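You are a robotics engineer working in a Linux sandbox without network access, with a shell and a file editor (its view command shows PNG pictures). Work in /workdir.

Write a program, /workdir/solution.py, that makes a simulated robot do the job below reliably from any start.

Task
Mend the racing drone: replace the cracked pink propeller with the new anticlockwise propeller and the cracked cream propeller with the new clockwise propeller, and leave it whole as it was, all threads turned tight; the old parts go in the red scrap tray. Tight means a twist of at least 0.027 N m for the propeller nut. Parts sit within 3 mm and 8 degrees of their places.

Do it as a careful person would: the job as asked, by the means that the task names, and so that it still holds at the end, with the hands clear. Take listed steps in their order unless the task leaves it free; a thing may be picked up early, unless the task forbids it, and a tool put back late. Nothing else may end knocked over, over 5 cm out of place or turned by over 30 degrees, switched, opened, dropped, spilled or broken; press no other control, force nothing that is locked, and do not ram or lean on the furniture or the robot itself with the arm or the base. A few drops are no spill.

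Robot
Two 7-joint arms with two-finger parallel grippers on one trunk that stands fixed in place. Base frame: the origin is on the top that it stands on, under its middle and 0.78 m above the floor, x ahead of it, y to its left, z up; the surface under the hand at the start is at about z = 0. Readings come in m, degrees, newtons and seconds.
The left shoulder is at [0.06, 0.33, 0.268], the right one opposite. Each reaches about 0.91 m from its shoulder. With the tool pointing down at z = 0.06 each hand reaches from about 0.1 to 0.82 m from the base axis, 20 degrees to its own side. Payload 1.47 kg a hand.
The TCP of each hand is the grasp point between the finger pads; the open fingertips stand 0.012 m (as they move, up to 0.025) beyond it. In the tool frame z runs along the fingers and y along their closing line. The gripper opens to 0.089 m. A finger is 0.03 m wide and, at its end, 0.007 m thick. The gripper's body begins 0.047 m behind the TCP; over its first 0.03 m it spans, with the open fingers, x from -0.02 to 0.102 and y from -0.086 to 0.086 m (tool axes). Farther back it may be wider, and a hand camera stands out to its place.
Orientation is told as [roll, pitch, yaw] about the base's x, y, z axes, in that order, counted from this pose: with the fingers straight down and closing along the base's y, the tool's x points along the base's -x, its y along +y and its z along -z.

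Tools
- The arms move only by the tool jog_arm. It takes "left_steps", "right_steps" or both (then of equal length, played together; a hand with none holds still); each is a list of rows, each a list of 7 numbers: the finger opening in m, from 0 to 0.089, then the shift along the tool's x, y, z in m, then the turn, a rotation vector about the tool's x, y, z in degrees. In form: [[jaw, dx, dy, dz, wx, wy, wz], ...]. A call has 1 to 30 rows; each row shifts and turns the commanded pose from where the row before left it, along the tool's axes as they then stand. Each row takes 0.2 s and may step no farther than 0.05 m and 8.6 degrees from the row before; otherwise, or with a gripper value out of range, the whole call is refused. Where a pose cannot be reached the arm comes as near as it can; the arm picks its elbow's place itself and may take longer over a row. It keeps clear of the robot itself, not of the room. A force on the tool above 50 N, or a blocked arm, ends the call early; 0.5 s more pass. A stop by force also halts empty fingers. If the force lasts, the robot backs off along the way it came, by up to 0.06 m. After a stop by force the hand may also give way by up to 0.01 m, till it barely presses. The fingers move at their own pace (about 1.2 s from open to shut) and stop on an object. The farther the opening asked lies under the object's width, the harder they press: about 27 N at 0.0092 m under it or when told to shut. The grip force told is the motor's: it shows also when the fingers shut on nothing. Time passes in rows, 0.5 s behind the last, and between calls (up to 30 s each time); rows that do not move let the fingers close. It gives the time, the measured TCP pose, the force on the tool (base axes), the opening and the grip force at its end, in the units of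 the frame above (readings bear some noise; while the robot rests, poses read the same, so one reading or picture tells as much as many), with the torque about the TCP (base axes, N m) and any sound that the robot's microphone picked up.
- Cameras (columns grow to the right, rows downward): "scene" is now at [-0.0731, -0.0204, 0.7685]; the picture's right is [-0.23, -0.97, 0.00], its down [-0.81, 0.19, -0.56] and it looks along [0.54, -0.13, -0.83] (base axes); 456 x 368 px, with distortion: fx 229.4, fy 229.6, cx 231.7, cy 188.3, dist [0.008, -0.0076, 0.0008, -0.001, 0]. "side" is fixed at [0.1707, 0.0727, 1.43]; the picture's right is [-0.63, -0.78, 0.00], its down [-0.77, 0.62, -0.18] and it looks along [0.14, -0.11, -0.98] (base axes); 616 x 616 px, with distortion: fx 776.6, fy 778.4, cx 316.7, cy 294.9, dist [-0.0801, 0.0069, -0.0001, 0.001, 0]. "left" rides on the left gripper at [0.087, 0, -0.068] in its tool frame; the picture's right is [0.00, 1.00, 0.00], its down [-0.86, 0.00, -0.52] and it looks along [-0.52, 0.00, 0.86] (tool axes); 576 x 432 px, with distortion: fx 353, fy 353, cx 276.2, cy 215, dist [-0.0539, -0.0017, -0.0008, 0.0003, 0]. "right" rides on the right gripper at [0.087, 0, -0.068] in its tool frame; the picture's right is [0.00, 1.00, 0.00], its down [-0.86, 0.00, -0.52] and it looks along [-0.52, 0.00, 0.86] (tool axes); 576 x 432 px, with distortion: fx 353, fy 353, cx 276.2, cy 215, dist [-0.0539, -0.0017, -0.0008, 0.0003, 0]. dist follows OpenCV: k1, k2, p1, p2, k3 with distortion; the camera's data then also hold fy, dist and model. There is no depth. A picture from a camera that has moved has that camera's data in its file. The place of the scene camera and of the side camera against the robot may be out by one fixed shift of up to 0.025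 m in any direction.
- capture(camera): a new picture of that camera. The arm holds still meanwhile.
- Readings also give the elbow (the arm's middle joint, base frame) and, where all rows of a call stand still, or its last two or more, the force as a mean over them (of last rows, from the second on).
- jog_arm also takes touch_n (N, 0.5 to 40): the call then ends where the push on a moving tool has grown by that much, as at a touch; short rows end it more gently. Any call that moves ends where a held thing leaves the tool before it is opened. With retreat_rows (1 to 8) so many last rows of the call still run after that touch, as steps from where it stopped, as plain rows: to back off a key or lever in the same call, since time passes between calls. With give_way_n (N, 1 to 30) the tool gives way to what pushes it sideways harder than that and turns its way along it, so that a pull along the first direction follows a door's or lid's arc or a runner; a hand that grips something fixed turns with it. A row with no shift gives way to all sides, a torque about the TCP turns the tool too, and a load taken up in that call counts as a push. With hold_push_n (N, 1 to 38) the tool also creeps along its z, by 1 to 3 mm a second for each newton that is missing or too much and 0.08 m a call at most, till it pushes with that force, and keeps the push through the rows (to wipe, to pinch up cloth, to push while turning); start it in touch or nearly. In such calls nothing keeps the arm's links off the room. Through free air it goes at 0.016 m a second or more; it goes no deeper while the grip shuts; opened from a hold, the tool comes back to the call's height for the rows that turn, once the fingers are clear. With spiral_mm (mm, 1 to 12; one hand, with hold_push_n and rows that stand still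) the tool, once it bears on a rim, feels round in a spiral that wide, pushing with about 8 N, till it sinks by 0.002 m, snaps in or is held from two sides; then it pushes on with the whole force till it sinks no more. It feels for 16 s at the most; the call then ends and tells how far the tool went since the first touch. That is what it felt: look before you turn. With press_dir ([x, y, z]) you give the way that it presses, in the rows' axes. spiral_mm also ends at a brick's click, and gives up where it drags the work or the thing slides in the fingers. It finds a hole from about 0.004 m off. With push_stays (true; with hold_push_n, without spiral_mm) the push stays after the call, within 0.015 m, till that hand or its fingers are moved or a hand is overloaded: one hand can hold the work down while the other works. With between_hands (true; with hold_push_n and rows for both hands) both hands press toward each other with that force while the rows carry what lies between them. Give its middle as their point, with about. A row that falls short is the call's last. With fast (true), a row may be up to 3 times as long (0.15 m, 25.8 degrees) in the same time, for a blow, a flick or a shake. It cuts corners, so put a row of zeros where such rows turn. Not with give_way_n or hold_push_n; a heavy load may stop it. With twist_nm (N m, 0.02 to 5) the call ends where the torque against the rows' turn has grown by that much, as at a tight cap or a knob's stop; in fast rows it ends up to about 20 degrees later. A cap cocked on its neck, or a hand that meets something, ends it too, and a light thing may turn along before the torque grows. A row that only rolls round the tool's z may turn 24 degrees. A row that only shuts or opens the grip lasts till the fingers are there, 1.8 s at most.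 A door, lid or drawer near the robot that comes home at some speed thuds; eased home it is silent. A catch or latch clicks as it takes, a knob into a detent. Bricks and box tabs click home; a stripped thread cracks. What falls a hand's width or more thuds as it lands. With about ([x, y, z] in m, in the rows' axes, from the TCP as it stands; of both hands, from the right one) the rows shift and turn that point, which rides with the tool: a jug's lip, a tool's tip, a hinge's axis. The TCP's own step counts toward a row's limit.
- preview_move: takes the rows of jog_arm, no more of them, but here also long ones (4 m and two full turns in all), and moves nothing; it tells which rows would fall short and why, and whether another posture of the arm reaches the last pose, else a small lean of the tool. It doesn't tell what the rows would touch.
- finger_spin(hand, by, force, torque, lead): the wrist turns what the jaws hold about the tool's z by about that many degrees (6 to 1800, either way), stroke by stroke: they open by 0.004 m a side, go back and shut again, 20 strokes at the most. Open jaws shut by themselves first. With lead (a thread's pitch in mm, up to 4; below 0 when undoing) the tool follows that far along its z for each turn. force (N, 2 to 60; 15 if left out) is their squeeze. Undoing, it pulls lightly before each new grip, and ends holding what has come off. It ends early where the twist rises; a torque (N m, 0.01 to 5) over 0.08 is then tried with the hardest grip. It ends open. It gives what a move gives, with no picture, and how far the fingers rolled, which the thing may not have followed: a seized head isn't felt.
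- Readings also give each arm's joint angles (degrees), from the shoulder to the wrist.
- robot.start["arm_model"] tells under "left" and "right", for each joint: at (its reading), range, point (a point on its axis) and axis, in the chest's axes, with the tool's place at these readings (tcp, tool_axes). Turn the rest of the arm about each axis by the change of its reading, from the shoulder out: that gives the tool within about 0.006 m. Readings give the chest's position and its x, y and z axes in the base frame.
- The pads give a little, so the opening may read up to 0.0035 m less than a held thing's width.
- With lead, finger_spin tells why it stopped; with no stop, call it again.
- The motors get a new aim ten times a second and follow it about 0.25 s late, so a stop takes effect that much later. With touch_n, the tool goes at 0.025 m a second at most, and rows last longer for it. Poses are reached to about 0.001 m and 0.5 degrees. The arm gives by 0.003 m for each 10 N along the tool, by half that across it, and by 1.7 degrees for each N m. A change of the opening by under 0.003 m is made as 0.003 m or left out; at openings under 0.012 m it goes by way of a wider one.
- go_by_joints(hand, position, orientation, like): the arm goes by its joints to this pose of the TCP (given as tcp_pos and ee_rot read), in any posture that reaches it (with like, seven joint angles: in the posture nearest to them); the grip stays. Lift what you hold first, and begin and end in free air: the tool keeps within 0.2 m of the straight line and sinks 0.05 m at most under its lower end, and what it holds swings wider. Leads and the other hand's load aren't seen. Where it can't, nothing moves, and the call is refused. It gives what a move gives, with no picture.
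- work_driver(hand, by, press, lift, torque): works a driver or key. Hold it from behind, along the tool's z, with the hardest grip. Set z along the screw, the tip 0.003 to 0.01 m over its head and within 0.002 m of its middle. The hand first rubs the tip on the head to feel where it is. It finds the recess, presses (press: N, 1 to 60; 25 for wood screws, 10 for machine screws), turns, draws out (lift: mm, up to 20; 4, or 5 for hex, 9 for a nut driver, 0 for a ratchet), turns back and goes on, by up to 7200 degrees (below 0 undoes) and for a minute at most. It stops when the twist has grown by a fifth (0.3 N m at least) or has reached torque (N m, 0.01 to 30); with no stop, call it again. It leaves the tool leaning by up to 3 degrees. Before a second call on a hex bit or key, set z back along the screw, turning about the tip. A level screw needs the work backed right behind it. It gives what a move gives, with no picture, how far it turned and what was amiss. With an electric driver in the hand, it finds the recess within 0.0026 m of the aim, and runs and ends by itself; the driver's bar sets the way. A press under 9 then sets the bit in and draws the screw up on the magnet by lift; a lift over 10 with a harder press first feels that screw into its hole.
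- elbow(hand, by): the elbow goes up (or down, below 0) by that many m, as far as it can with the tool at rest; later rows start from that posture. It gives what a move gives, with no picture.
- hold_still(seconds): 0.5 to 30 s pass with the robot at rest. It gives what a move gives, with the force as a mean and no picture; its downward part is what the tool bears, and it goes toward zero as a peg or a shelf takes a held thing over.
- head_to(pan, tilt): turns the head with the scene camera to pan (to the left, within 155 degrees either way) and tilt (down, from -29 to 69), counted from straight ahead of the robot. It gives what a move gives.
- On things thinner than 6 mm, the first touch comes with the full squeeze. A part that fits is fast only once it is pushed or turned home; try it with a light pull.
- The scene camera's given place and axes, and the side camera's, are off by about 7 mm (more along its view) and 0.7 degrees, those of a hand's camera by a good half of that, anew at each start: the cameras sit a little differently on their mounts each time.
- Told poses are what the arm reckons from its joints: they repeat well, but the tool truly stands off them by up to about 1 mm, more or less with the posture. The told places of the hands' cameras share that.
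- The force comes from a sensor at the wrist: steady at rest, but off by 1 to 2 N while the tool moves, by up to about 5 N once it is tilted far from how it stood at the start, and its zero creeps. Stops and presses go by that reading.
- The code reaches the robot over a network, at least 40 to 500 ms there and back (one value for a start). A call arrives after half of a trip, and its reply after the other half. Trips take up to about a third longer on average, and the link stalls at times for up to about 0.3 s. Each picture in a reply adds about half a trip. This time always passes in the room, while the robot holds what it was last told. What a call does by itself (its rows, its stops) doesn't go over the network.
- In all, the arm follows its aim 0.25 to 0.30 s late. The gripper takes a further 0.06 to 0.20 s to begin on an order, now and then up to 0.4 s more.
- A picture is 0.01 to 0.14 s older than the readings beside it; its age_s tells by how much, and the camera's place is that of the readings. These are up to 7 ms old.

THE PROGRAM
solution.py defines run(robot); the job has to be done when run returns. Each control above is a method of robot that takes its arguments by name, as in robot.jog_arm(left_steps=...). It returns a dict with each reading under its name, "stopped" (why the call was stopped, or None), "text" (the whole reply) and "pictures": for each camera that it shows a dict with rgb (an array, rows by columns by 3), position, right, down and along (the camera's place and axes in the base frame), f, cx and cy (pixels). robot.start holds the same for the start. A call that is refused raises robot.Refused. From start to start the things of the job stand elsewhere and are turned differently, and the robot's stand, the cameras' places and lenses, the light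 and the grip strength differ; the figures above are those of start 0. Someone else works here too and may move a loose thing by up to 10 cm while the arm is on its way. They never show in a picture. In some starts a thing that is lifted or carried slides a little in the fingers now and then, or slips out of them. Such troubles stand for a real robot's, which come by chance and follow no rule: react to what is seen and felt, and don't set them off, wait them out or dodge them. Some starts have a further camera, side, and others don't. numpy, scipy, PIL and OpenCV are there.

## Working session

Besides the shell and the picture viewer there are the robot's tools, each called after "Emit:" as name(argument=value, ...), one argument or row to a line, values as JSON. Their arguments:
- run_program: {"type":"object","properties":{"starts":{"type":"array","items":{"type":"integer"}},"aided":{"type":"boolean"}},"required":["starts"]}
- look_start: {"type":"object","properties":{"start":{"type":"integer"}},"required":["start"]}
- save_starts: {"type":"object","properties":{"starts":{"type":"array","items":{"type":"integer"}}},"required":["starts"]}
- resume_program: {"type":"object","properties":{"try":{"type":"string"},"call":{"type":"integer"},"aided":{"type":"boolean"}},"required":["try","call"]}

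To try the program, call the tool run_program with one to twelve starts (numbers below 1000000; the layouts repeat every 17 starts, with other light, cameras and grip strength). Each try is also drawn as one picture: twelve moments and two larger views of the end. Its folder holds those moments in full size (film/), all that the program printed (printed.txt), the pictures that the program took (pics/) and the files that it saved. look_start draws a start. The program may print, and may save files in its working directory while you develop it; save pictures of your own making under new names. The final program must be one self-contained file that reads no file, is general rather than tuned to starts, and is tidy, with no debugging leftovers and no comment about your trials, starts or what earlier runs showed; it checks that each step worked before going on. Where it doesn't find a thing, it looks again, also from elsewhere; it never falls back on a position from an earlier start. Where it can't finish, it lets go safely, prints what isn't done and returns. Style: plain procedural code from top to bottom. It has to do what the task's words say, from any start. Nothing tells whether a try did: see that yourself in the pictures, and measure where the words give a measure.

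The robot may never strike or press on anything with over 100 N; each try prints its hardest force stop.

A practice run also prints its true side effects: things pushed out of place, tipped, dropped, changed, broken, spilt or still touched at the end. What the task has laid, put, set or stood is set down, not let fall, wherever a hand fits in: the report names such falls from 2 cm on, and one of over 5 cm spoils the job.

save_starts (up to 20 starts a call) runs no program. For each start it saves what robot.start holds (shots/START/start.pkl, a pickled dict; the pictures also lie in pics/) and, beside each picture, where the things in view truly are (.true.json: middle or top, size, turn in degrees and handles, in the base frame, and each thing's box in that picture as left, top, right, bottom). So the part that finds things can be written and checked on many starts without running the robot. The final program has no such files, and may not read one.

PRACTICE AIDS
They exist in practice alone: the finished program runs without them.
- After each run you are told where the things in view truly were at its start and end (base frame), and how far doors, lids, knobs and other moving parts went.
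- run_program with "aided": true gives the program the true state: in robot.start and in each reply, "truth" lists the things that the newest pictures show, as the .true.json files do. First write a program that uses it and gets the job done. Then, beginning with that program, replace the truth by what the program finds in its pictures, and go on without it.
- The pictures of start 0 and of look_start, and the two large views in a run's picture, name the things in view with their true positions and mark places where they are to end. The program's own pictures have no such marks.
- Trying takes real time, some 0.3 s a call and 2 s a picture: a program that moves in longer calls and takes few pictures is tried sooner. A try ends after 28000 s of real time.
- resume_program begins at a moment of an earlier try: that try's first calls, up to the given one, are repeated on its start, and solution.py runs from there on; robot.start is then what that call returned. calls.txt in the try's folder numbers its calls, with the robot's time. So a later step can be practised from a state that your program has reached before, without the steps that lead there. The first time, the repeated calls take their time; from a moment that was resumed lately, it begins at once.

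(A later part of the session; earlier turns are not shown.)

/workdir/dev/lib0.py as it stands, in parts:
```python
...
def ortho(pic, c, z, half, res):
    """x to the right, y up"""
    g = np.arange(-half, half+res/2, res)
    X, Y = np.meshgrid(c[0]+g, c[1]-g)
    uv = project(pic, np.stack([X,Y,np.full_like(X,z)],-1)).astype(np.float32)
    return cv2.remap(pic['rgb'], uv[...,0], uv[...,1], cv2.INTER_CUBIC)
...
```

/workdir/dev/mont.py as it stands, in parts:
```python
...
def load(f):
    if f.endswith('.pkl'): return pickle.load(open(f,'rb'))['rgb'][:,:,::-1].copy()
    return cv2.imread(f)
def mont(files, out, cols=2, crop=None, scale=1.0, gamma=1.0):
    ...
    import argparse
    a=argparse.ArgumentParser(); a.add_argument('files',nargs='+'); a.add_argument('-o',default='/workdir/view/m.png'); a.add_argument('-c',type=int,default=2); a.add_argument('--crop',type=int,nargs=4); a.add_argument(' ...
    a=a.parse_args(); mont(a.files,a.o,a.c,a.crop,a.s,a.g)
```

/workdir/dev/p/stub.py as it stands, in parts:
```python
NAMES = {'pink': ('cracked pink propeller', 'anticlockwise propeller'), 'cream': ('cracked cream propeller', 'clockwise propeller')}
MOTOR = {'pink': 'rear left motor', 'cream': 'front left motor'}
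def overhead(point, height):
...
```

```bash
cd /workdir; python dev/mont.py runs/034_start9/00[1-6]*.pkl -c 3 -o view/m1.png; python dev/mont.py runs/034_start9/00[89]*.pkl runs/034_start9/01[0-3]*.pkl -c 3 -o view/m2.png; python dev/mont.py runs/034_start9/01[4-9]*.pkl -c 3 -o view/m3.png; cat runs/034_start9/printed.txt | cut -c1-220 | head -150
```

```text
      [('propeller nu', [0.473, -0.284, 0.041], -90.0, [0.037, 0.045], 0), ('cracked pink', [0.483, -0.288, 0.035], -90.0, [0.031, 0.039], 0), ('rear left mo', [0.473, -0.284, 0.022], -0.0, None, None)]
shaft top t18 [0.4728, -0.2839, 0.0717] h-89 F [0.0, 0.3, -0.1] T 0.0 w 0.0 L [-0.1, 0.3, 0.2]  stopped in row 8 (right hand): the force on the tool changed by as muc 
rotor -25 t24 [0.4732, -0.2833, 0.0667] h-76 F [1.0, 0.7, 0.0] T 0.0 w 0.0082 L [0.1, 0.1, 0.2]   
      [('propeller nu', [0.472, -0.284, 0.041], -102.0, [0.037, 0.045], 0), ('cracked pink', [0.481, -0.291, 0.035], -102.0, [0.031, 0.039], 0), ('rear left mo', [0.472, -0.284, 0.022], -11.9, None, None)]
block False [-0.00070038  0.00021069 -0.00021598] [ 34.7  60.8   4.   68.6  66.4  58.6 -46.9] [0.2891 0.167  0.3648]
undo 0 t44 [0.4713, -0.2841, 0.0663] h-28 F [-1.6, 0.2, 0.9] T 0.0 w 0.0082 L [0.5, 1.1, 1.8]   
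undo 4 t64 [0.4725, -0.2846, 0.0676] h-29 F [0.7, 0.4, -0.1] T 0.01 w 0.0082 L [0.5, 1.0, 1.6]   
undo 8 t85 [0.4721, -0.2838, 0.0686] h-29 F [0.6, -0.6, 0.4] T 0.0 w 0.0082 L [0.6, 1.2, 1.8]   
undo 12 t106 [0.4723, -0.2839, 0.0706] h-28 F [-0.6, 0.1, 2.5] T -0.01 w 0.0082 L [0.6, 1.1, 1.8]   
undo 16 t128 [0.4724, -0.2841, 0.0712] h-29 F [-1.1, 0.2, 2.8] T 0.0 w 0.0082 L [0.6, 0.9, 1.8]   
undo 17 t132 [0.4722, -0.2838, 0.0698] h-28 F [-0.3, 0.1, -0.4] T 0.01 w 0.0082 L [0.6, 0.8, 1.8]   
undo 18 t138 [0.4722, -0.2841, 0.0695] h-29 F [0.2, 0.2, 0.3] T 0.0 w 0.0082 L [0.5, 0.9, 1.8]   
   pull 0.2
lifted t143 [0.4718, -0.2842, 0.0861] h-29 F [-0.9, 0.3, 0.1] T 0.01 w 0.0082 L [0.6, 0.9, 1.8]   
      [('propeller nu', [0.471, -0.284, 0.062], 31.0, [0.059, 0.066], 0), ('cracked pink', [0.482, -0.285, 0.035], -76.0, [0.031, 0.039], 0), ('rear left mo', [0.471, -0.283, 0.022], 14.2, None, None)]
parked t151 [0.4115, -0.3854, 0.0306] h-74 F [0.0, 0.3, 0.2] T 0.01 w 0.0082 L [0.6, 0.8, 1.8]  stopped in row 11 (right hand): the force on the tool changed by as mu 
      [('propeller nu', [0.41, -0.385, 0.007], -14.0, [0.003, 0.01], 0)]
      tray [0.295, -0.555, 0.013] -90.0
over old t169 [0.4913, -0.2697, 0.0931] h127 F [-0.4, 0.4, -0.4] T 0.0 w 0.0885 L [0.0, 0.0, 0.1] [11.4, 5.7, -3.4, 134.7, 0.4, 39.6, -119.5]  
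      [('cracked pink', [0.482, -0.285, 0.035], -76.0, [0.031, 0.039], 0), ('rear left mo', [0.471, -0.283, 0.022], 14.1, None, None)]
at old t175 [0.494, -0.2732, 0.0458] h112 F [-0.3, 0.3, 0.1] T 0.0 w 0.0885 L [0.0, 0.1, 0.1]   
gripped t177 [0.4941, -0.2733, 0.0463] h112 F [-0.2, 0.3, 0.2] T 0.01 w 0.0807 L [0.0, 0.0, 0.1]   
turned t179 [0.4905, -0.2681, 0.0463] h127 F [-2.3, 1.0, 1.2] T -0.03 w 0.0807 L [-0.1, -0.1, 0.2]   
pulled t182 [0.4915, -0.2679, 0.0707] h127 F [0.0, 0.2, 0.1] T 0.0 w 0.0807 L [0.0, 0.1, 0.1]   heard: pop
      [('cracked pink', [0.483, -0.283, 0.059], -63.0, [0.054, 0.064], 0), ('rear left mo', [0.472, -0.283, 0.022], 26.9, None, None)]
over tray t189 [0.2944, -0.5549, 0.0705] h0 F [-0.3, 0.2, -0.3] T 0.02 w 0.0807 L [-0.1, -0.1, 0.0] [-25.3, -10.6, -19.6, 157.8, -6.5, 32.3, -39.2]  
      tray [0.295, -0.555, 0.013] -90.0
in tray t195 [0.2954, -0.5546, 0.0215] h-0 F [-0.2, 0.1, 0.0] T 0.01 w 0.0807 L [-0.1, 0.0, 0.1]  stopped in row 16 (right hand): the force on the tool changed by as mu 
      [('cracked pink', [0.287, -0.539, 0.008], 168.0, [0.004, 0.012], 0)]
over new, tilt 20 t205 [0.5677, 0.2422, 0.0761] h101 F [0.0, 0.2, -0.3] T 0.01 w 0.0889 L [-0.2, 0.0, 0.1] [37.4, 69.5, 18.2, 39.3, 0.0, 61.4, -58.4]  
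      [('anticlockwis', [0.553, 0.236, 0.024], -87.0, [0.02, 0.028], 0)]
at new t210 [0.568, 0.2421, 0.0314] h101 F [-0.4, 0.5, 0.1] T 0.0 w 0.0889 L [-0.2, 0.0, 0.1]   
gripped t212 [0.5682, 0.2423, 0.0314] h101 F [-0.2, 0.4, 0.2] T -0.01 w 0.0803 L [-0.2, 0.0, 0.1]   
off peg t215 [0.5676, 0.2433, 0.0559] h101 F [-0.2, 0.2, -0.7] T -0.01 w 0.0803 L [-0.2, -0.1, 0.1]   
      [('anticlockwis', [0.552, 0.237, 0.049], -87.0, [0.044, 0.053], 0)]
carried t223 [0.3972, -0.3652, 0.1277] h127 F [0.1, 0.4, 0.1] T 0.02 w 0.0803 L [-0.1, 0.0, 0.1] [-19.7, -4.8, 6.1, 138.7, 14.6, 62.3, -149.5]  
beside t227 [0.4926, -0.2941, 0.0652] h127 F [0.1, 0.3, 0.3] T 0.03 w 0.0803 L [-0.1, 0.0, 0.1] [-12.5, 17.1, 10.8, 123.9, 15.6, 53.0, -140.1]  
      [('anticlockwis', [0.482, -0.305, 0.058], -61.0, [0.054, 0.063], 0), ('rear left mo', [0.472, -0.283, 0.022], 26.9, None, None)]
      [('anticlockwis', [0.482, -0.281, 0.058], -61.0, [0.054, 0.062], 0), ('rear left mo', [0.472, -0.283, 0.022], 26.9, None, None)]
down t235 [0.4934, -0.2698, 0.0575] h127 F [-0.3, 0.2, 0.4] T 0.0 w 0.0803 L [-0.1, 0.1, 0.1]  stopped in row 10 (right hand): the force on the tool changed by as mu 
circled t242 [0.4948, -0.2704, 0.0467] h127 F [-2.4, -0.2, 0.6] T 0.0 w 0.0803 L [-0.2, 0.1, 0.1]   
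on shaft t243 [0.4954, -0.2696, 0.0491] h127 F [-0.1, 0.3, 0.0] T 0.01 w 0.0803 L [-0.2, 0.1, 0.1]   
      [('anticlockwis', [0.485, -0.281, 0.043], -61.0, [0.038, 0.047], 0), ('rear left mo', [0.473, -0.283, 0.022], 11.5, None, None)]
      [('anticlockwis', [0.485, -0.282, 0.036], -63.0, [0.032, 0.04], 0), ('rear left mo', [0.473, -0.283, 0.022], 11.5, None, None)]
      [('anticlockwis', [0.485, -0.282, 0.036], -63.0, [0.032, 0.04], 0), ('rear left mo', [0.473, -0.283, 0.022], 11.5, None, None)]
pressed t266 [0.4744, -0.2825, 0.0636] h-88 F [-0.9, 0.5, 1.8] T 0.02 w 0.0047 L [-0.2, 0.1, 0.1]  stopped in row 25 (right hand): the force on the tool changed by as mu heard: snap
MOVED pink [0.472, -0.289, 0.022] [ 0.473 -0.283  0.   ]
      [('anticlockwis', [0.483, -0.29, 0.035], -72.0, [0.031, 0.039], 0), ('rear left mo', [0.472, -0.289, 0.022], 3.5, None, None)]
rotor -43 t275 [0.4722, -0.289, 0.0663] h-68 F [1.7, 0.4, -0.1] T 0.02 w 0.0043 L [-0.3, 0.2, 0.1]   
      [('anticlockwis', [0.478, -0.297, 0.035], -114.0, [0.031, 0.039], 0), ('rear left mo', [0.471, -0.289, 0.022], -38.6, None, None)]
      [('propeller nu', [0.41, -0.385, 0.007], -14.0, [0.003, 0.01], 0)]
nut picked t290 [0.4096, -0.3854, 0.0315] h-74 F [0.2, 0.0, 0.2] T 0.01 w 0.0082 L [-0.3, 0.2, 0.0]   
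nut over t294 [0.471, -0.2884, 0.0853] h-29 F [0.2, -0.1, 0.0] T 0.02 w 0.0082 L [-0.3, 0.1, 0.1]   
      [('anticlockwis', [0.478, -0.297, 0.035], -114.0, [0.031, 0.039], 0), ('propeller nu', [0.47, -0.289, 0.058], 31.0, [0.055, 0.062], 0), ('rear left mo', [0.471, -0.289, 0.022], -38.6, None, None)]
block False [-0.00010038 -0.00018931 -0.00031598] [ 35.1  61.4   4.1  67.6  66.5  58.4 -46.6] [0.2889 0.1641 0.362 ]
nut down t306 [0.4707, -0.2898, 0.0728] h-29 F [0.1, -0.4, -2.2] T 0.02 w 0.0082 L [0.5, 0.9, 1.4]  stopped in row 9 (right hand): the force on the tool changed by as muc 
first t308 [0.4715, -0.2891, 0.0725] h211 F [1.7, -1.0, -1.1] T 0.01 w 0.0082 L [0.5, 0.8, 1.6]   
tighten 0 t313 [0.4706, -0.2895, 0.0705] h210 F [-1.4, 0.4, 2.2] T 0.01 w 0.0082 L [0.6, 0.8, 1.5]   
tighten 4 t332 [0.4709, -0.2895, 0.0678] h211 F [-1.7, 1.1, 0.0] T 0.01 w 0.0082 L [0.5, 0.9, 1.6]   
tighten 8 t352 [0.4711, -0.2898, 0.0669] h211 F [0.4, 0.3, -0.2] T 0.01 w 0.0082 L [0.5, 1.0, 1.5]   
tighten 12 t372 [0.4709, -0.2894, 0.0656] h211 F [0.1, 0.3, -0.4] T 0.01 w 0.0082 L [0.4, 0.9, 1.5]   
tighten 15 t393 [0.4702, -0.2899, 0.0655] h211 F [0.1, 0.7, -0.5] T 0.01 w 0.0082 L [0.3, 0.9, 1.6]   
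tighten 16 t404 [0.4705, -0.2898, 0.0661] h211 F [0.2, 0.2, -0.3] T 0.02 w 0.0082 L [0.3, 0.9, 1.5]   
tighten 17 t411 [0.4708, -0.2893, 0.0666] h-65 F [-0.1, 0.2, 0.1] T 0.01 w 0.0082 L [0.3, 0.7, 1.6]  stopped in row 10 (right hand): the torque grew by the amount asked; t 
held t413 [0.4708, -0.2893, 0.0666] h-65 F [-0.3, 0.2, 0.1] T 0.01 w 0.0082 L [0.2, 0.8, 1.6]   
tighten 18 t417 [0.4709, -0.2896, 0.0664] h-33 F [-0.1, -0.2, -0.3] T 0.02 w 0.0094 L [0.2, 0.9, 1.6]  stopped in row 3 (right hand): the torque grew by the amount asked; th 
held t419 [0.4709, -0.2896, 0.0664] h-33 F [0.0, -0.3, -0.3] T 0.01 w 0.0094 L [0.2, 0.8, 1.5]   
tighten 19 t423 [0.4709, -0.2896, 0.0662] h-34 F [0.0, -0.2, -0.4] T 0.01 w 0.0094 L [0.2, 0.9, 1.5]  stopped in row 3 (right hand): the torque grew by the amount asked; th 
held t424 [0.4709, -0.2896, 0.0662] h-34 F [-0.2, -0.1, -0.2] T 0.01 w 0.0094 L [0.3, 0.8, 1.7]   
tighten 20 t428 [0.4712, -0.2898, 0.0662] h-33 F [-0.1, -0.2, -0.2] T 0.01 w 0.0094 L [0.4, 0.9, 1.6]  stopped in row 3 (right hand): the torque grew by the amount asked; th 
held t430 [0.4712, -0.2898, 0.0662] h-33 F [0.1, -0.4, -0.3] T 0.0 w 0.0094 L [0.3, 1.0, 1.5]   
tighten 21 t434 [0.4703, -0.2896, 0.066] h-32 F [0.2, 0.2, -0.4] T 0.01 w 0.009 L [0.5, 0.8, 1.6]  stopped in row 3 (right hand): the torque grew by the amount asked; th 
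held t435 [0.4703, -0.2896, 0.066] h-32 F [0.2, 0.3, -0.3] T 0.02 w 0.009 L [0.5, 0.8, 1.6]   
tighten 22 t439 [0.4704, -0.2897, 0.0658] h-33 F [0.0, -0.2, 0.0] T 0.01 w 0.009 L [0.6, 0.9, 1.6]  stopped in row 3 (right hand): the torque grew by the amount asked; th 
held t440 [0.4704, -0.2897, 0.0658] h-33 F [0.0, 0.2, 0.2] T 0.01 w 0.009 L [0.6, 0.7, 1.6]   
tighten 23 t444 [0.4705, -0.2898, 0.0661] h-30 F [0.0, -0.4, -0.3] T 0.01 w 0.009 L [0.5, 0.8, 1.6]  stopped in row 2 (right hand): the torque grew by the amount asked; th 
held t446 [0.4705, -0.2898, 0.0661] h-30 F [-0.2, -0.3, 0.2] T 0.02 w 0.009 L [0.4, 0.8, 1.5]   
tighten 24 t450 [0.4705, -0.2898, 0.066] h-32 F [-0.3, -0.1, 0.0] T 0.01 w 0.009 L [0.4, 0.9, 1.6]  stopped in row 3 (right hand): the torque grew by the amount asked; th 
held t451 [0.4705, -0.2898, 0.066] h-32 F [-0.3, 0.2, 0.0] T 0.01 w 0.009 L [0.3, 0.9, 1.6]   
tighten 25 t456 [0.4706, -0.2898, 0.0659] h-33 F [0.1, 0.2, 0.1] T 0.01 w 0.009 L [0.5, 1.0, 1.6]  stopped in row 3 (right hand): the torque grew by the amount asked; th 
held t457 [0.4706, -0.2898, 0.0659] h-33 F [0.0, 0.0, 0.2] T 0.01 w 0.009 L [0.4, 0.9, 1.5]   
tighten 26 t461 [0.4707, -0.2899, 0.0658] h-30 F [-0.3, 0.0, -0.1] T 0.01 w 0.009 L [0.6, 1.0, 1.7]  stopped in row 2 (right hand): the torque grew by the amount asked; th 
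held t463 [0.4707, -0.2899, 0.0658] h-30 F [0.3, -0.2, -0.2] T 0.03 w 0.009 L [0.8, 0.6, 1.7]   
tighten 27 t466 [0.4707, -0.2899, 0.0662] h-30 F [0.5, -0.2, -0.6] T 0.04 w 0.009 L [0.8, 0.6, 1.4]  stopped in row 2 (right hand): the torque grew by the amount asked; th 
held t468 [0.4707, -0.2899, 0.0662] h-30 F [0.4, -0.1, -0.6] T 0.04 w 0.009 L [0.7, 0.5, 1.5]   
      [('anticlockwis', [0.469, -0.3, 0.035], -161.0, [0.031, 0.039], 0), ('propeller nu', [0.469, -0.289, 0.041], -17.0, [0.037, 0.045], 0), ('rear left mo', [0.469, -0.289, 0.022], -84.7, None, None)]
MOVED cream [0.336, -0.29, 0.022] [ 0.339 -0.287  0.   ]
      [('propeller nu', [0.336, -0.29, 0.041], -91.0, [0.037, 0.045], 0), ('cracked crea', [0.344, -0.282, 0.035], -91.0, [0.031, 0.039], 0), ('front left m', [0.336, -0.29, 0.022], 0.0, None, None)]
shaft top t487 [0.3368, -0.2897, 0.0715] h-86 F [0.5, 0.1, 0.5] T 0.02 w 0.0 L [-0.1, 0.1, 0.3]  stopped in row 9 (right hand): the force on the tool changed by as muc 
rotor -11 t493 [0.3363, -0.2902, 0.0664] h-81 F [2.4, 1.6, 0.8] T 0.02 w 0.0082 L [-0.1, 0.1, 0.3]   
      [('propeller nu', [0.335, -0.29, 0.041], -90.0, [0.037, 0.045], 0), ('cracked crea', [0.342, -0.282, 0.035], -90.0, [0.031, 0.039], 0), ('front left m', [0.335, -0.29, 0.022], 0.8, None, None)]
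block False [ 2.55132419e-04 -3.49082517e-04 -3.94109088e-05] [ 67.5  45.8  15.9 122.2  36.5 -49.6  52.2] [0.141  0.0979 0.4359]
undo 0 t513 [0.3348, -0.2898, 0.066] h-26 F [-1.3, 0.1, 1.7] T 0.0 w 0.0082 L [-0.1, 0.8, 1.1]   
undo 4 t533 [0.3347, -0.2899, 0.0674] h-26 F [-0.4, 0.1, 0.3] T 0.01 w 0.0082 L [-0.2, 1.0, 1.2]   
undo 8 t554 [0.3354, -0.2899, 0.0687] h-26 F [1.0, -0.4, 0.3] T 0.01 w 0.0082 L [-0.2, 0.9, 1.2]   
undo 12 t574 [0.3351, -0.29, 0.0692] h-26 F [-1.0, -3.6, 1.8] T 0.01 w 0.0082 L [-0.1, 0.8, 1.2]   
undo 16 t594 [0.3347, -0.2903, 0.0707] h-26 F [0.0, -0.6, 0.2] T 0.01 w 0.0082 L [0.0, 0.9, 1.1]   
undo 17 t599 [0.3355, -0.2906, 0.0698] h-26 F [-0.9, -0.9, 0.9] T 0.01 w 0.0082 L [0.0, 1.0, 1.1]   
undo 18 t603 [0.3352, -0.2897, 0.0701] h-26 F [0.1, 0.0, 0.0] T 0.02 w 0.0082 L [0.1, 0.9, 1.2]   
   pull 0.2
lifted t609 [0.3349, -0.2902, 0.0862] h-26 F [0.2, 0.1, 0.3] T 0.01 w 0.0082 L [0.0, 0.9, 1.1]   
      [('propeller nu', [0.334, -0.29, 0.062], 34.0, [0.059, 0.066], 1), ('cracked crea', [0.337, -0.279, 0.035], -66.0, [0.031, 0.039], 0), ('front left m', [0.334, -0.29, 0.022], 25.2, None, None)]
parked t616 [0.408, -0.3894, 0.0364] h-74 F [0.4, 0.2, 0.8] T 0.01 w 0.0043 L [0.1, 1.0, 1.1]  stopped in row 5 (right hand): the force on the tool changed by as muc 
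      [('propeller nu', [0.414, -0.384, 0.007], 12.0, [0.001, 0.013], 90)]
      tray [0.295, -0.555, 0.013] -90.0
over old t632 [0.3245, -0.3131, 0.0925] h-24 F [0.5, -0.2, 0.3] T 0.01 w 0.0889 L [0.0, 0.2, 0.1] [-4.2, -28.2, 9.2, 167.8, 6.9, 40.2, 22.4]  
      [('cracked crea', [0.337, -0.279, 0.035], -68.0, [0.031, 0.039], 0), ('front left m', [0.334, -0.29, 0.022], 23.1, None, None)]
at old t637 [0.3226, -0.3119, 0.0462] h-28 F [0.2, 0.1, 0.1] T 0.01 w 0.0889 L [-0.1, 0.1, 0.1]   
gripped t640 [0.3226, -0.3118, 0.0467] h-28 F [-1.5, -0.5, 4.0] T 0.05 w 0.0792 L [-0.2, 0.2, 0.1]   
turned t641 [0.324, -0.3128, 0.0468] h-24 F [-0.3, 2.9, 3.4] T 0.06 w 0.0792 L [-0.1, 0.3, 0.1]   
pulled t644 [0.3244, -0.313, 0.0704] h-24 F [0.2, 0.2, 0.2] T 0.0 w 0.0792 L [-0.1, 0.2, 0.0]   heard: pop
      [('cracked crea', [0.337, -0.279, 0.058], -65.0, [0.053, 0.063], 0), ('front left m', [0.334, -0.291, 0.022], 25.3, None, None)]
over tray t649 [0.2955, -0.5542, 0.0702] h-0 F [0.5, 0.2, -0.3] T 0.01 w 0.0792 L [0.0, 0.3, 0.0] [-22.1, -10.5, -22.7, 157.5, -7.5, 32.6, -38.0]  
      tray [0.295, -0.555, 0.013] -90.0
in tray t654 [0.2961, -0.5545, 0.028] h-0 F [0.1, -0.4, 0.7] T 0.02 w 0.0792 L [-0.1, 0.3, 0.0]  stopped in row 10 (right hand): the force on the tool changed by as mu 
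      [('cracked pink', [0.286, -0.539, 0.008], 168.0, [0.004, 0.012], 0)]
over new, tilt 0 t665 [0.574, 0.089, 0.0762] h73 F [0.0, -0.3, 0.2] T 0.01 w 0.0889 L [-0.2, 0.3, 0.0] [38.1, 47.8, 1.6, 72.0, -1.4, 60.4, -33.2]  
      [('clockwise pr', [0.557, 0.106, 0.024], -87.0, [0.02, 0.028], 0)]
at new t670 [0.5749, 0.0895, 0.0313] h73 F [0.3, 0.2, 0.1] T 0.0 w 0.0889 L [-0.2, 0.3, 0.2]   
gripped t672 [0.5751, 0.0895, 0.0316] h73 F [0.3, -0.5, 2.5] T 0.03 w 0.0792 L [-0.2, 0.3, 0.1]   
off peg t675 [0.5744, 0.0893, 0.0564] h73 F [0.0, -0.2, 0.0] T 0.01 w 0.0792 L [-0.2, 0.3, 0.1]   
      [('clockwise pr', [0.557, 0.107, 0.049], -88.0, [0.044, 0.054], 1)]
carried t681 [0.3919, -0.3694, 0.1272] h-24 F [0.1, -0.4, 0.4] T 0.01 w 0.0792 L [-0.1, 0.2, 0.1] [13.0, -18.6, -20.0, 152.8, -9.3, 44.9, 24.2]  
beside t685 [0.3245, -0.3381, 0.0642] h-24 F [-0.2, -0.1, 0.5] T 0.02 w 0.0792 L [-0.2, 0.3, 0.1] [11.8, -22.5, -16.6, 169.5, -11.5, 32.5, 29.7]  
      [('front left m', [0.334, -0.291, 0.022], 25.3, None, None)]
      [('clockwise pr', [0.342, -0.298, 0.058], 175.0, [0.052, 0.063], 1), ('front left m', [0.334, -0.291, 0.022], 25.3, None, None)]
down t692 [0.3246, -0.3124, 0.0582] h-24 F [0.4, 0.1, 0.9] T 0.02 w 0.0792 L [-0.1, 0.3, 0.2]  stopped in row 9 (right hand): the force on the tool changed by as muc 
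circled t699 [0.3257, -0.3137, 0.051] h-24 F [-1.4, -2.1, 1.2] T 0.03 w 0.0792 L [-0.1, 0.2, 0.1]   
on shaft t701 [0.326, -0.3132, 0.0513] h-24 F [0.2, 0.1, -0.1] T 0.01 w 0.0792 L [-0.2, 0.2, 0.0]  stopped in row 2 (right hand): the force on the tool changed by as muc 
      [('clockwise pr', [0.344, -0.298, 0.044], 175.0, [0.039, 0.049], 1), ('front left m', [0.336, -0.291, 0.022], 14.1, None, None)]
      [('clockwise pr', [0.344, -0.299, 0.036], 175.0, [0.032, 0.04], 0), ('front left m', [0.336, -0.291, 0.022], 14.1, None, None)]
      [('clockwise pr', [0.344, -0.299, 0.036], 175.0, [0.032, 0.04], 0), ('front left m', [0.336, -0.291, 0.022], 14.1, None, None)]
pressed t719 [0.3361, -0.2909, 0.0652] h-87 F [0.2, -0.1, 0.3] T 0.02 w 0.0094 L [-0.3, 0.2, 0.1]  stopped in row 23 (right hand): the force on the tool changed by as mu heard: snap
      [('clockwise pr', [0.344, -0.299, 0.035], 174.0, [0.031, 0.039], 0), ('front left m', [0.336, -0.291, 0.022], 13.6, None, None)]
rotor -36 t727 [0.3362, -0.2912, 0.0662] h-69 F [2.0, 0.1, 0.4] T 0.02 w 0.0043 L [-0.2, 0.1, 0.1]   
      [('clockwise pr', [0.336, -0.302, 0.035], 136.0, [0.031, 0.039], 0), ('front left m', [0.335, -0.291, 0.022], -24.9, None, None)]
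      [('propeller nu', [0.414, -0.384, 0.007], 12.0, [0.001, 0.013], 90)]
nut picked t743 [0.4145, -0.3841, 0.0316] h-74 F [-0.7, -0.7, 3.3] T 0.01 w 0.0086 L [-0.3, 0.3, 0.0]   
nut over t747 [0.3348, -0.2909, 0.0849] h-27 F [0.8, -0.1, 0.4] T 0.0 w 0.0086 L [-0.3, 0.3, -0.1]   
      [('clockwise pr', [0.336, -0.302, 0.035], 136.0, [0.031, 0.039], 0), ('propeller nu', [0.334, -0.291, 0.06], 64.0, [0.054, 0.066], 90), ('front left m', [0.335, -0.291, 0.022], -24.9, None, None)]
block False [-0.00014487 -0.00034908 -0.00013941] [ 62.1  47.4  22.5 121.2  37.8 -51.8  46.9] [0.1589 0.1009 0.4311]
nut down t760 [0.3355, -0.291, 0.0757] h-27 F [0.4, 0.1, 0.3] T 0.01 w 0.0082 L [0.1, 0.9, 0.8]  stopped in row 5 (right hand): the force on the tool changed by as muc 
circled t767 [0.3373, -0.2918, 0.0756] h-27 F [-0.2, -1.1, 2.5] T 0.01 w 0.0086 L [0.1, 1.1, 0.8]   
nut down t770 [0.3347, -0.2905, 0.0757] h-27 F [0.6, 0.2, 1.0] T 0.01 w 0.0086 L [0.1, 1.1, 0.9]  stopped in row 5 (right hand): the force on the tool changed by as muc 
circled t777 [0.3364, -0.2907, 0.0758] h-27 F [0.8, -0.1, 1.3] T 0.0 w 0.0086 L [0.1, 1.1, 0.9]   
nut down t780 [0.3353, -0.2908, 0.0758] h-27 F [0.6, 0.4, 0.5] T 0.02 w 0.0086 L [0.0, 1.1, 0.8]  stopped in row 5 (right hand): the force on the tool changed by as muc 
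circled t787 [0.3369, -0.2907, 0.0755] h-27 F [1.0, -0.8, 2.7] T 0.01 w 0.0082 L [0.1, 1.2, 0.9]   
Traceback (most recent call last):
```

View /workdir/view/m1.png

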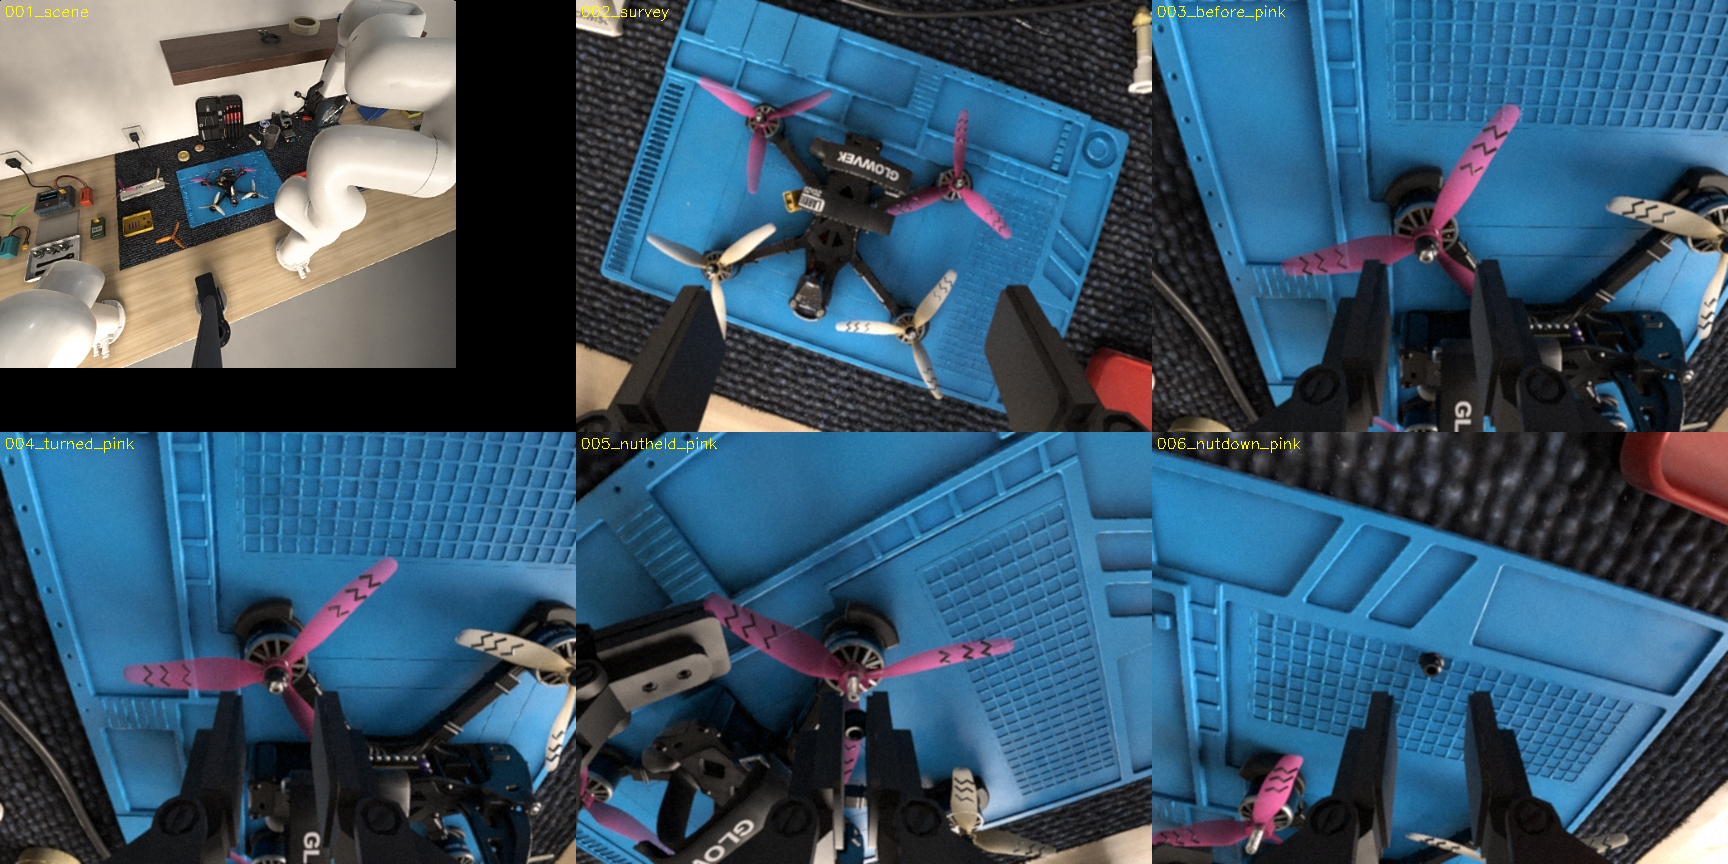

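View /workdir/view/m2.png

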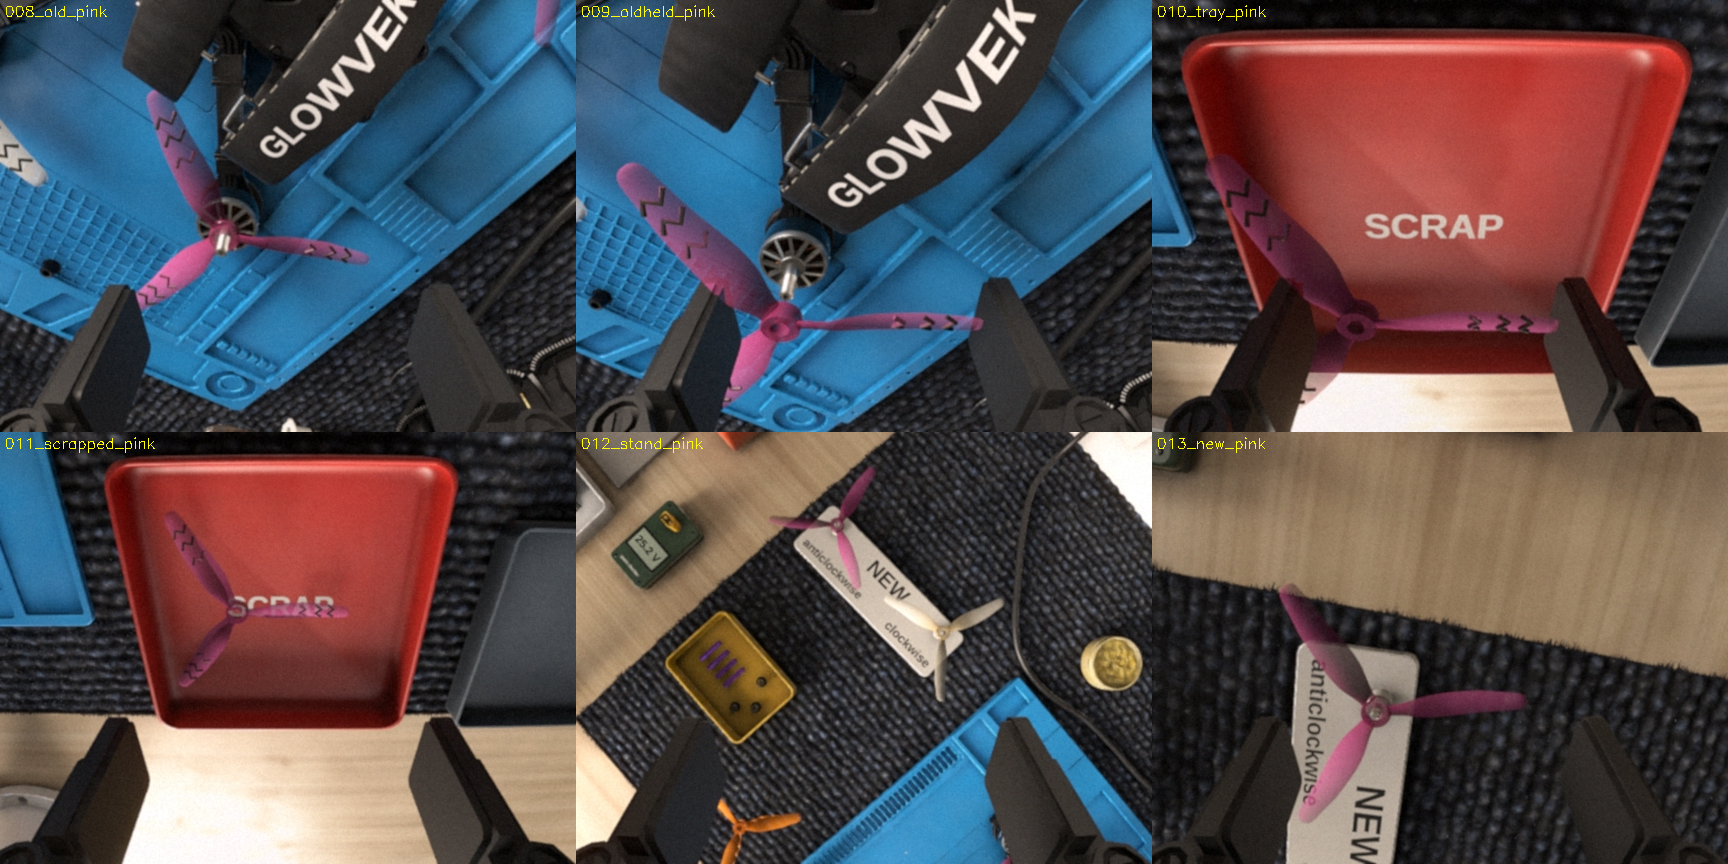

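View /workdir/view/m3.png

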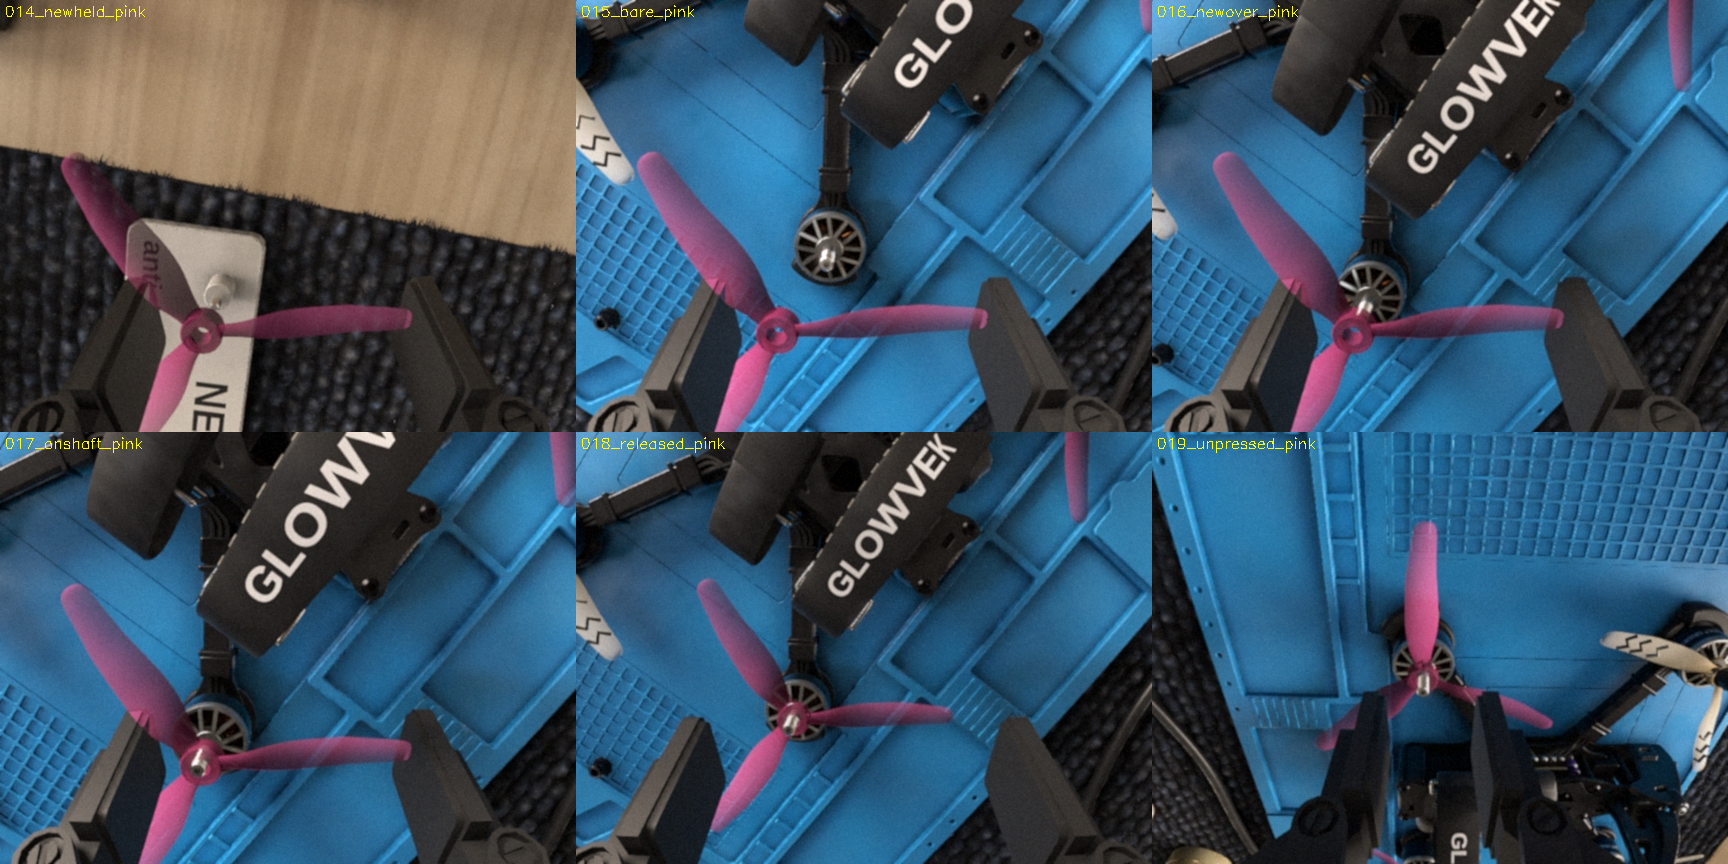

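```bash
cd /workdir; cat > dev/v1.py <<'EOF'
import sys; sys.path.insert(0,'dev')
from lib0 import *
import glob
from mont import mont
ims=[]
for f in sorted(glob.glob('runs/030_start0/*.pkl'))+sorted(glob.glob('runs/034_start9/*.pkl')):
    p=pickle.load(open(f,'rb'))
    tag=f.split('/')[-1]
    if not any(w in tag for w in ('cal','before','bare','nutover','pressed','_old_','tight')): continue
    name='rear left motor' if 'pink' in tag else 'front left motor'
    t=[t for t in p['truth'] if t['name']==name and 'centre' in t]
    if not t: continue
    im=ortho(p,t[0]['centre'],0.031,0.024,0.0002)[:,:,::-1].copy()
    cv2.putText(im,tag[:-4],(2,12),0,0.4,(0,255,255),1)
    ims.append(im)
print(len(ims))
mont(ims,'view/m.png',7)
EOF
python dev/v1.py; ls runs/030_start0 runs/033_start0 runs/024_start8; python - <<'EOF'
import json
for t in json.load(open('/workdir/shots/0/pics/000_side.true.json')) if False else []: pass
import glob
print(glob.glob('/workdir/shots/0/pics/*'))
EOF
```

```text
23
runs/024_start8:
calls.txt
ctop.pkl
cv0.pkl
cv1.pkl
film
film.png
k0.pkl
k1.pkl
k2.pkl
k3.pkl
nc.pkl
nc2.pkl
np.pkl
np2.pkl
off.pkl
pics
printed.txt
ptop.pkl
pv0.pkl
pv1.pkl
scene0.pkl
solution.py
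stand.pkl
survey.pkl
tray.pkl
x.npy

runs/030_start0:
001_scene.pkl
002_survey.pkl
003_cal0.pkl
004_cal1.pkl
005_cal2.pkl
006_cal3.pkl
007_cal4.pkl
008_cal5.pkl
009_cal6.pkl
010_cal7.pkl
011_before_pink.pkl
012_turned_pink.pkl
013_nutheld_pink.pkl
014_nutdown_pink.pkl
015_trayscene_pink.pkl
016_old_pink.pkl
017_oldheld_pink.pkl
018_tray_pink.pkl
019_scrapped_pink.pkl
020_stand_pink.pkl
021_new_pink.pkl
022_newheld_pink.pkl
023_bare_pink.pkl
024_newover_pink.pkl
025_onshaft_pink.pkl
026_released_pink.pkl
027_unpressed_pink.pkl
028_pressed_pink.pkl
029_turned2_pink.pkl
030_nut_pink.pkl
calls.txt
film
film.png
pics
printed.txt
solution.py

runs/033_start0:
001_a.pkl
002_held_a_0_0.pkl
003_a.pkl
004_held_a_0_0.pkl
005_a.pkl
006_held_a_0_15.pkl
007_a.pkl
008_held_a_1_0.pkl
009_a.pkl
010_held_a_1_0.pkl
011_a.pkl
012_held_a_1_15.pkl
013_a.pkl
014_held_a_2_0.pkl
015_a.pkl
016_held_a_2_0.pkl
017_a.pkl
018_held_a_2_15.pkl
019_a.pkl
020_held_c_0_0.pkl
021_a.pkl
022_held_c_0_0.pkl
023_a.pkl
024_held_c_0_15.pkl
025_a.pkl
026_held_c_1_0.pkl
027_a.pkl
028_held_c_1_0.pkl
029_a.pkl
030_held_c_1_15.pkl
031_a.pkl
032_held_c_2_0.pkl
033_a.pkl
034_held_c_2_0.pkl
035_a.pkl
036_held_c_2_15.pkl
calls.txt
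film
film.png
pics
printed.txt
solution.py
['/workdir/shots/0/pics/000_scene.png', '/workdir/shots/0/pics/000_left.json', '/workdir/shots/0/pics/000_left.png', '/workdir/shots/0/pics/000_side.true.json', '/workdir/shots/0/pics/000_scene.json', '/workdir/shots/0/pics/000_scene.true.json', '/workdir/shots/0/pics/000_right.true.json', '/workdir/shots/0/pics/000_right.png', '/workdir/shots/0/pics/000_left.true.json', '/workdir/shots/0/pics/000_side.json', '/workdir/shots/0/pics/000_right.json', '/workdir/shots/0/pics/000_side.png']
```

View /workdir/view/m.png

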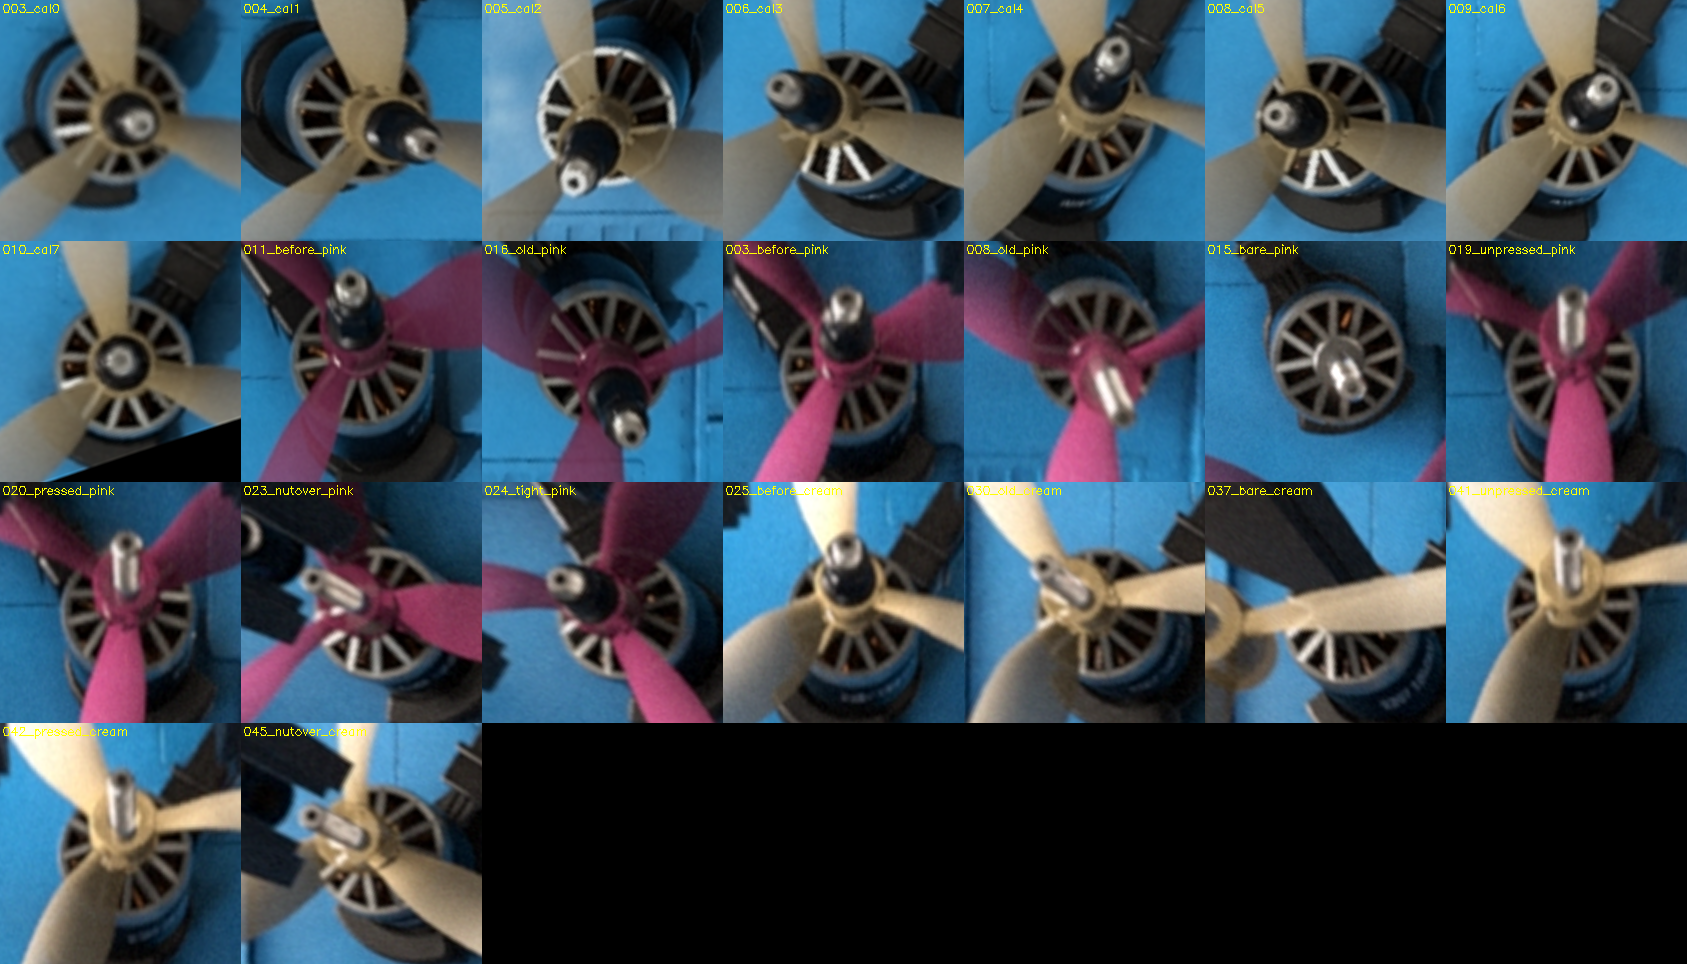

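```bash
cd /workdir; python - <<'EOF'
import json,pickle
p=pickle.load(open('runs/034_start9/012_stand_pink.pkl','rb'))
for t in p['truth']: print({k:v for k,v in t.items() if k!='box'})
EOF
sed -n 228,240p runs/034_start9/calls.txt | cut -c1-300; wc -l runs/034_start9/calls.txt
```

```text
{'name': 'clockwise propeller', 'centre': [0.461, -0.099, 0.035], 'size': [0.114, 0.106, 0.008], 'yaw': -90.0, 'tilt': 0, 'foot_top_z': [0.031, 0.039]}
{'name': 'anticlockwise propeller', 'centre': [0.553, 0.236, 0.024], 'size': [0.108, 0.107, 0.008], 'yaw': -87.0, 'tilt': 0, 'foot_top_z': [0.02, 0.028]}
{'name': 'anticlockwise propeller', 'centre': [0.332, -0.095, 0.035], 'size': [0.104, 0.113, 0.008], 'yaw': -90.0, 'tilt': 0, 'foot_top_z': [0.031, 0.039]}
{'name': 'clockwise propeller', 'centre': [0.557, 0.105, 0.024], 'size': [0.108, 0.11, 0.008], 'yaw': -87.0, 'tilt': 0, 'foot_top_z': [0.02, 0.028]}
{'name': 'propeller nut', 'centre': [0.471, -0.105, 0.041], 'size': [0.009, 0.008, 0.007], 'yaw': -90.0, 'tilt': 0, 'foot_top_z': [0.037, 0.045]}
{'name': 'propeller nut', 'centre': [0.41, -0.385, 0.007], 'size': [0.009, 0.008, 0.007], 'yaw': -14.0, 'tilt': 0, 'foot_top_z': [0.003, 0.01]}
{'name': 'propeller nut', 'centre': [0.335, -0.107, 0.041], 'size': [0.009, 0.008, 0.007], 'yaw': -90.0, 'tilt': 0, 'foot_top_z': [0.037, 0.045]}
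{'name': 'propeller nut', 'centre': [0.338, -0.286, 0.041], 'size': [0.009, 0.008, 0.007], 'yaw': -90.0, 'tilt': 0, 'foot_top_z': [0.037, 0.045]}
{'name': 'cracked pink propeller', 'centre': [0.287, -0.539, 0.008], 'size': [0.108, 0.107, 0.008], 'yaw': 168.0, 'tilt': 0, 'foot_top_z': [0.004, 0.012]}
{'name': 'cracked cream propeller', 'centre': [0.345, -0.277, 0.035], 'size': [0.108, 0.11, 0.008], 'yaw': -90.0, 'tilt': 0, 'foot_top_z': [0.031, 0.039]}
{'name': 'red scrap tray', 'top': [0.295, -0.555, 0.004], 'size': [0.15, 0.15], 'yaw': -90.0}
{'name': 'spare nut', 'centre': [0.384, 0.177, 0.006], 'size': [0.009, 0.008, 0.007], 'yaw': -43.0, 'tilt': 0, 'foot_top_z': [0.002, 0.009]}
{'name': 'spare arm', 'centre': [0.289, 0.495, 0.005], 'size': [0.122, 0.021, 0.005], 'yaw': -90.0, 'tilt': 0, 'foot_top_z': [0.002, 0.007]}
{'name': 'spare nut', 'centre': [0.363, 0.162, 0.006], 'size': [0.009, 0.008, 0.007], 'yaw': -67.0, 'tilt': 0, 'foot_top_z': [0.002, 0.009]}
{'name': 'propeller stand', 'centre': [0.534, 0.167, 0.015], 'size': [0.19, 0.058, 0.029], 'yaw': -87.0, 'tilt': 0, 'foot_top_z': [0.0, 0.029]}
{'name': 'spare nut', 'centre': [0.347, 0.176, 0.006], 'size': [0.009, 0.008, 0.007], 'yaw': -90.0, 'tilt': 0, 'foot_top_z': [0.002, 0.009]}
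228 604.8 s hold_still
229 606.3 s jog_arm
230 607.6 s hold_still
231 609.4 s jog_arm
232 609.7 s capture
233 612.5 s jog_arm
234 614.0 s jog_arm
235 615.9 s jog_arm
236 617.4 s jog_arm
237 618.5 s jog_arm
238 618.8 s capture
239 620.5 s jog_arm
240 622.1 s jog_arm
324 runs/034_start9/calls.txt
```

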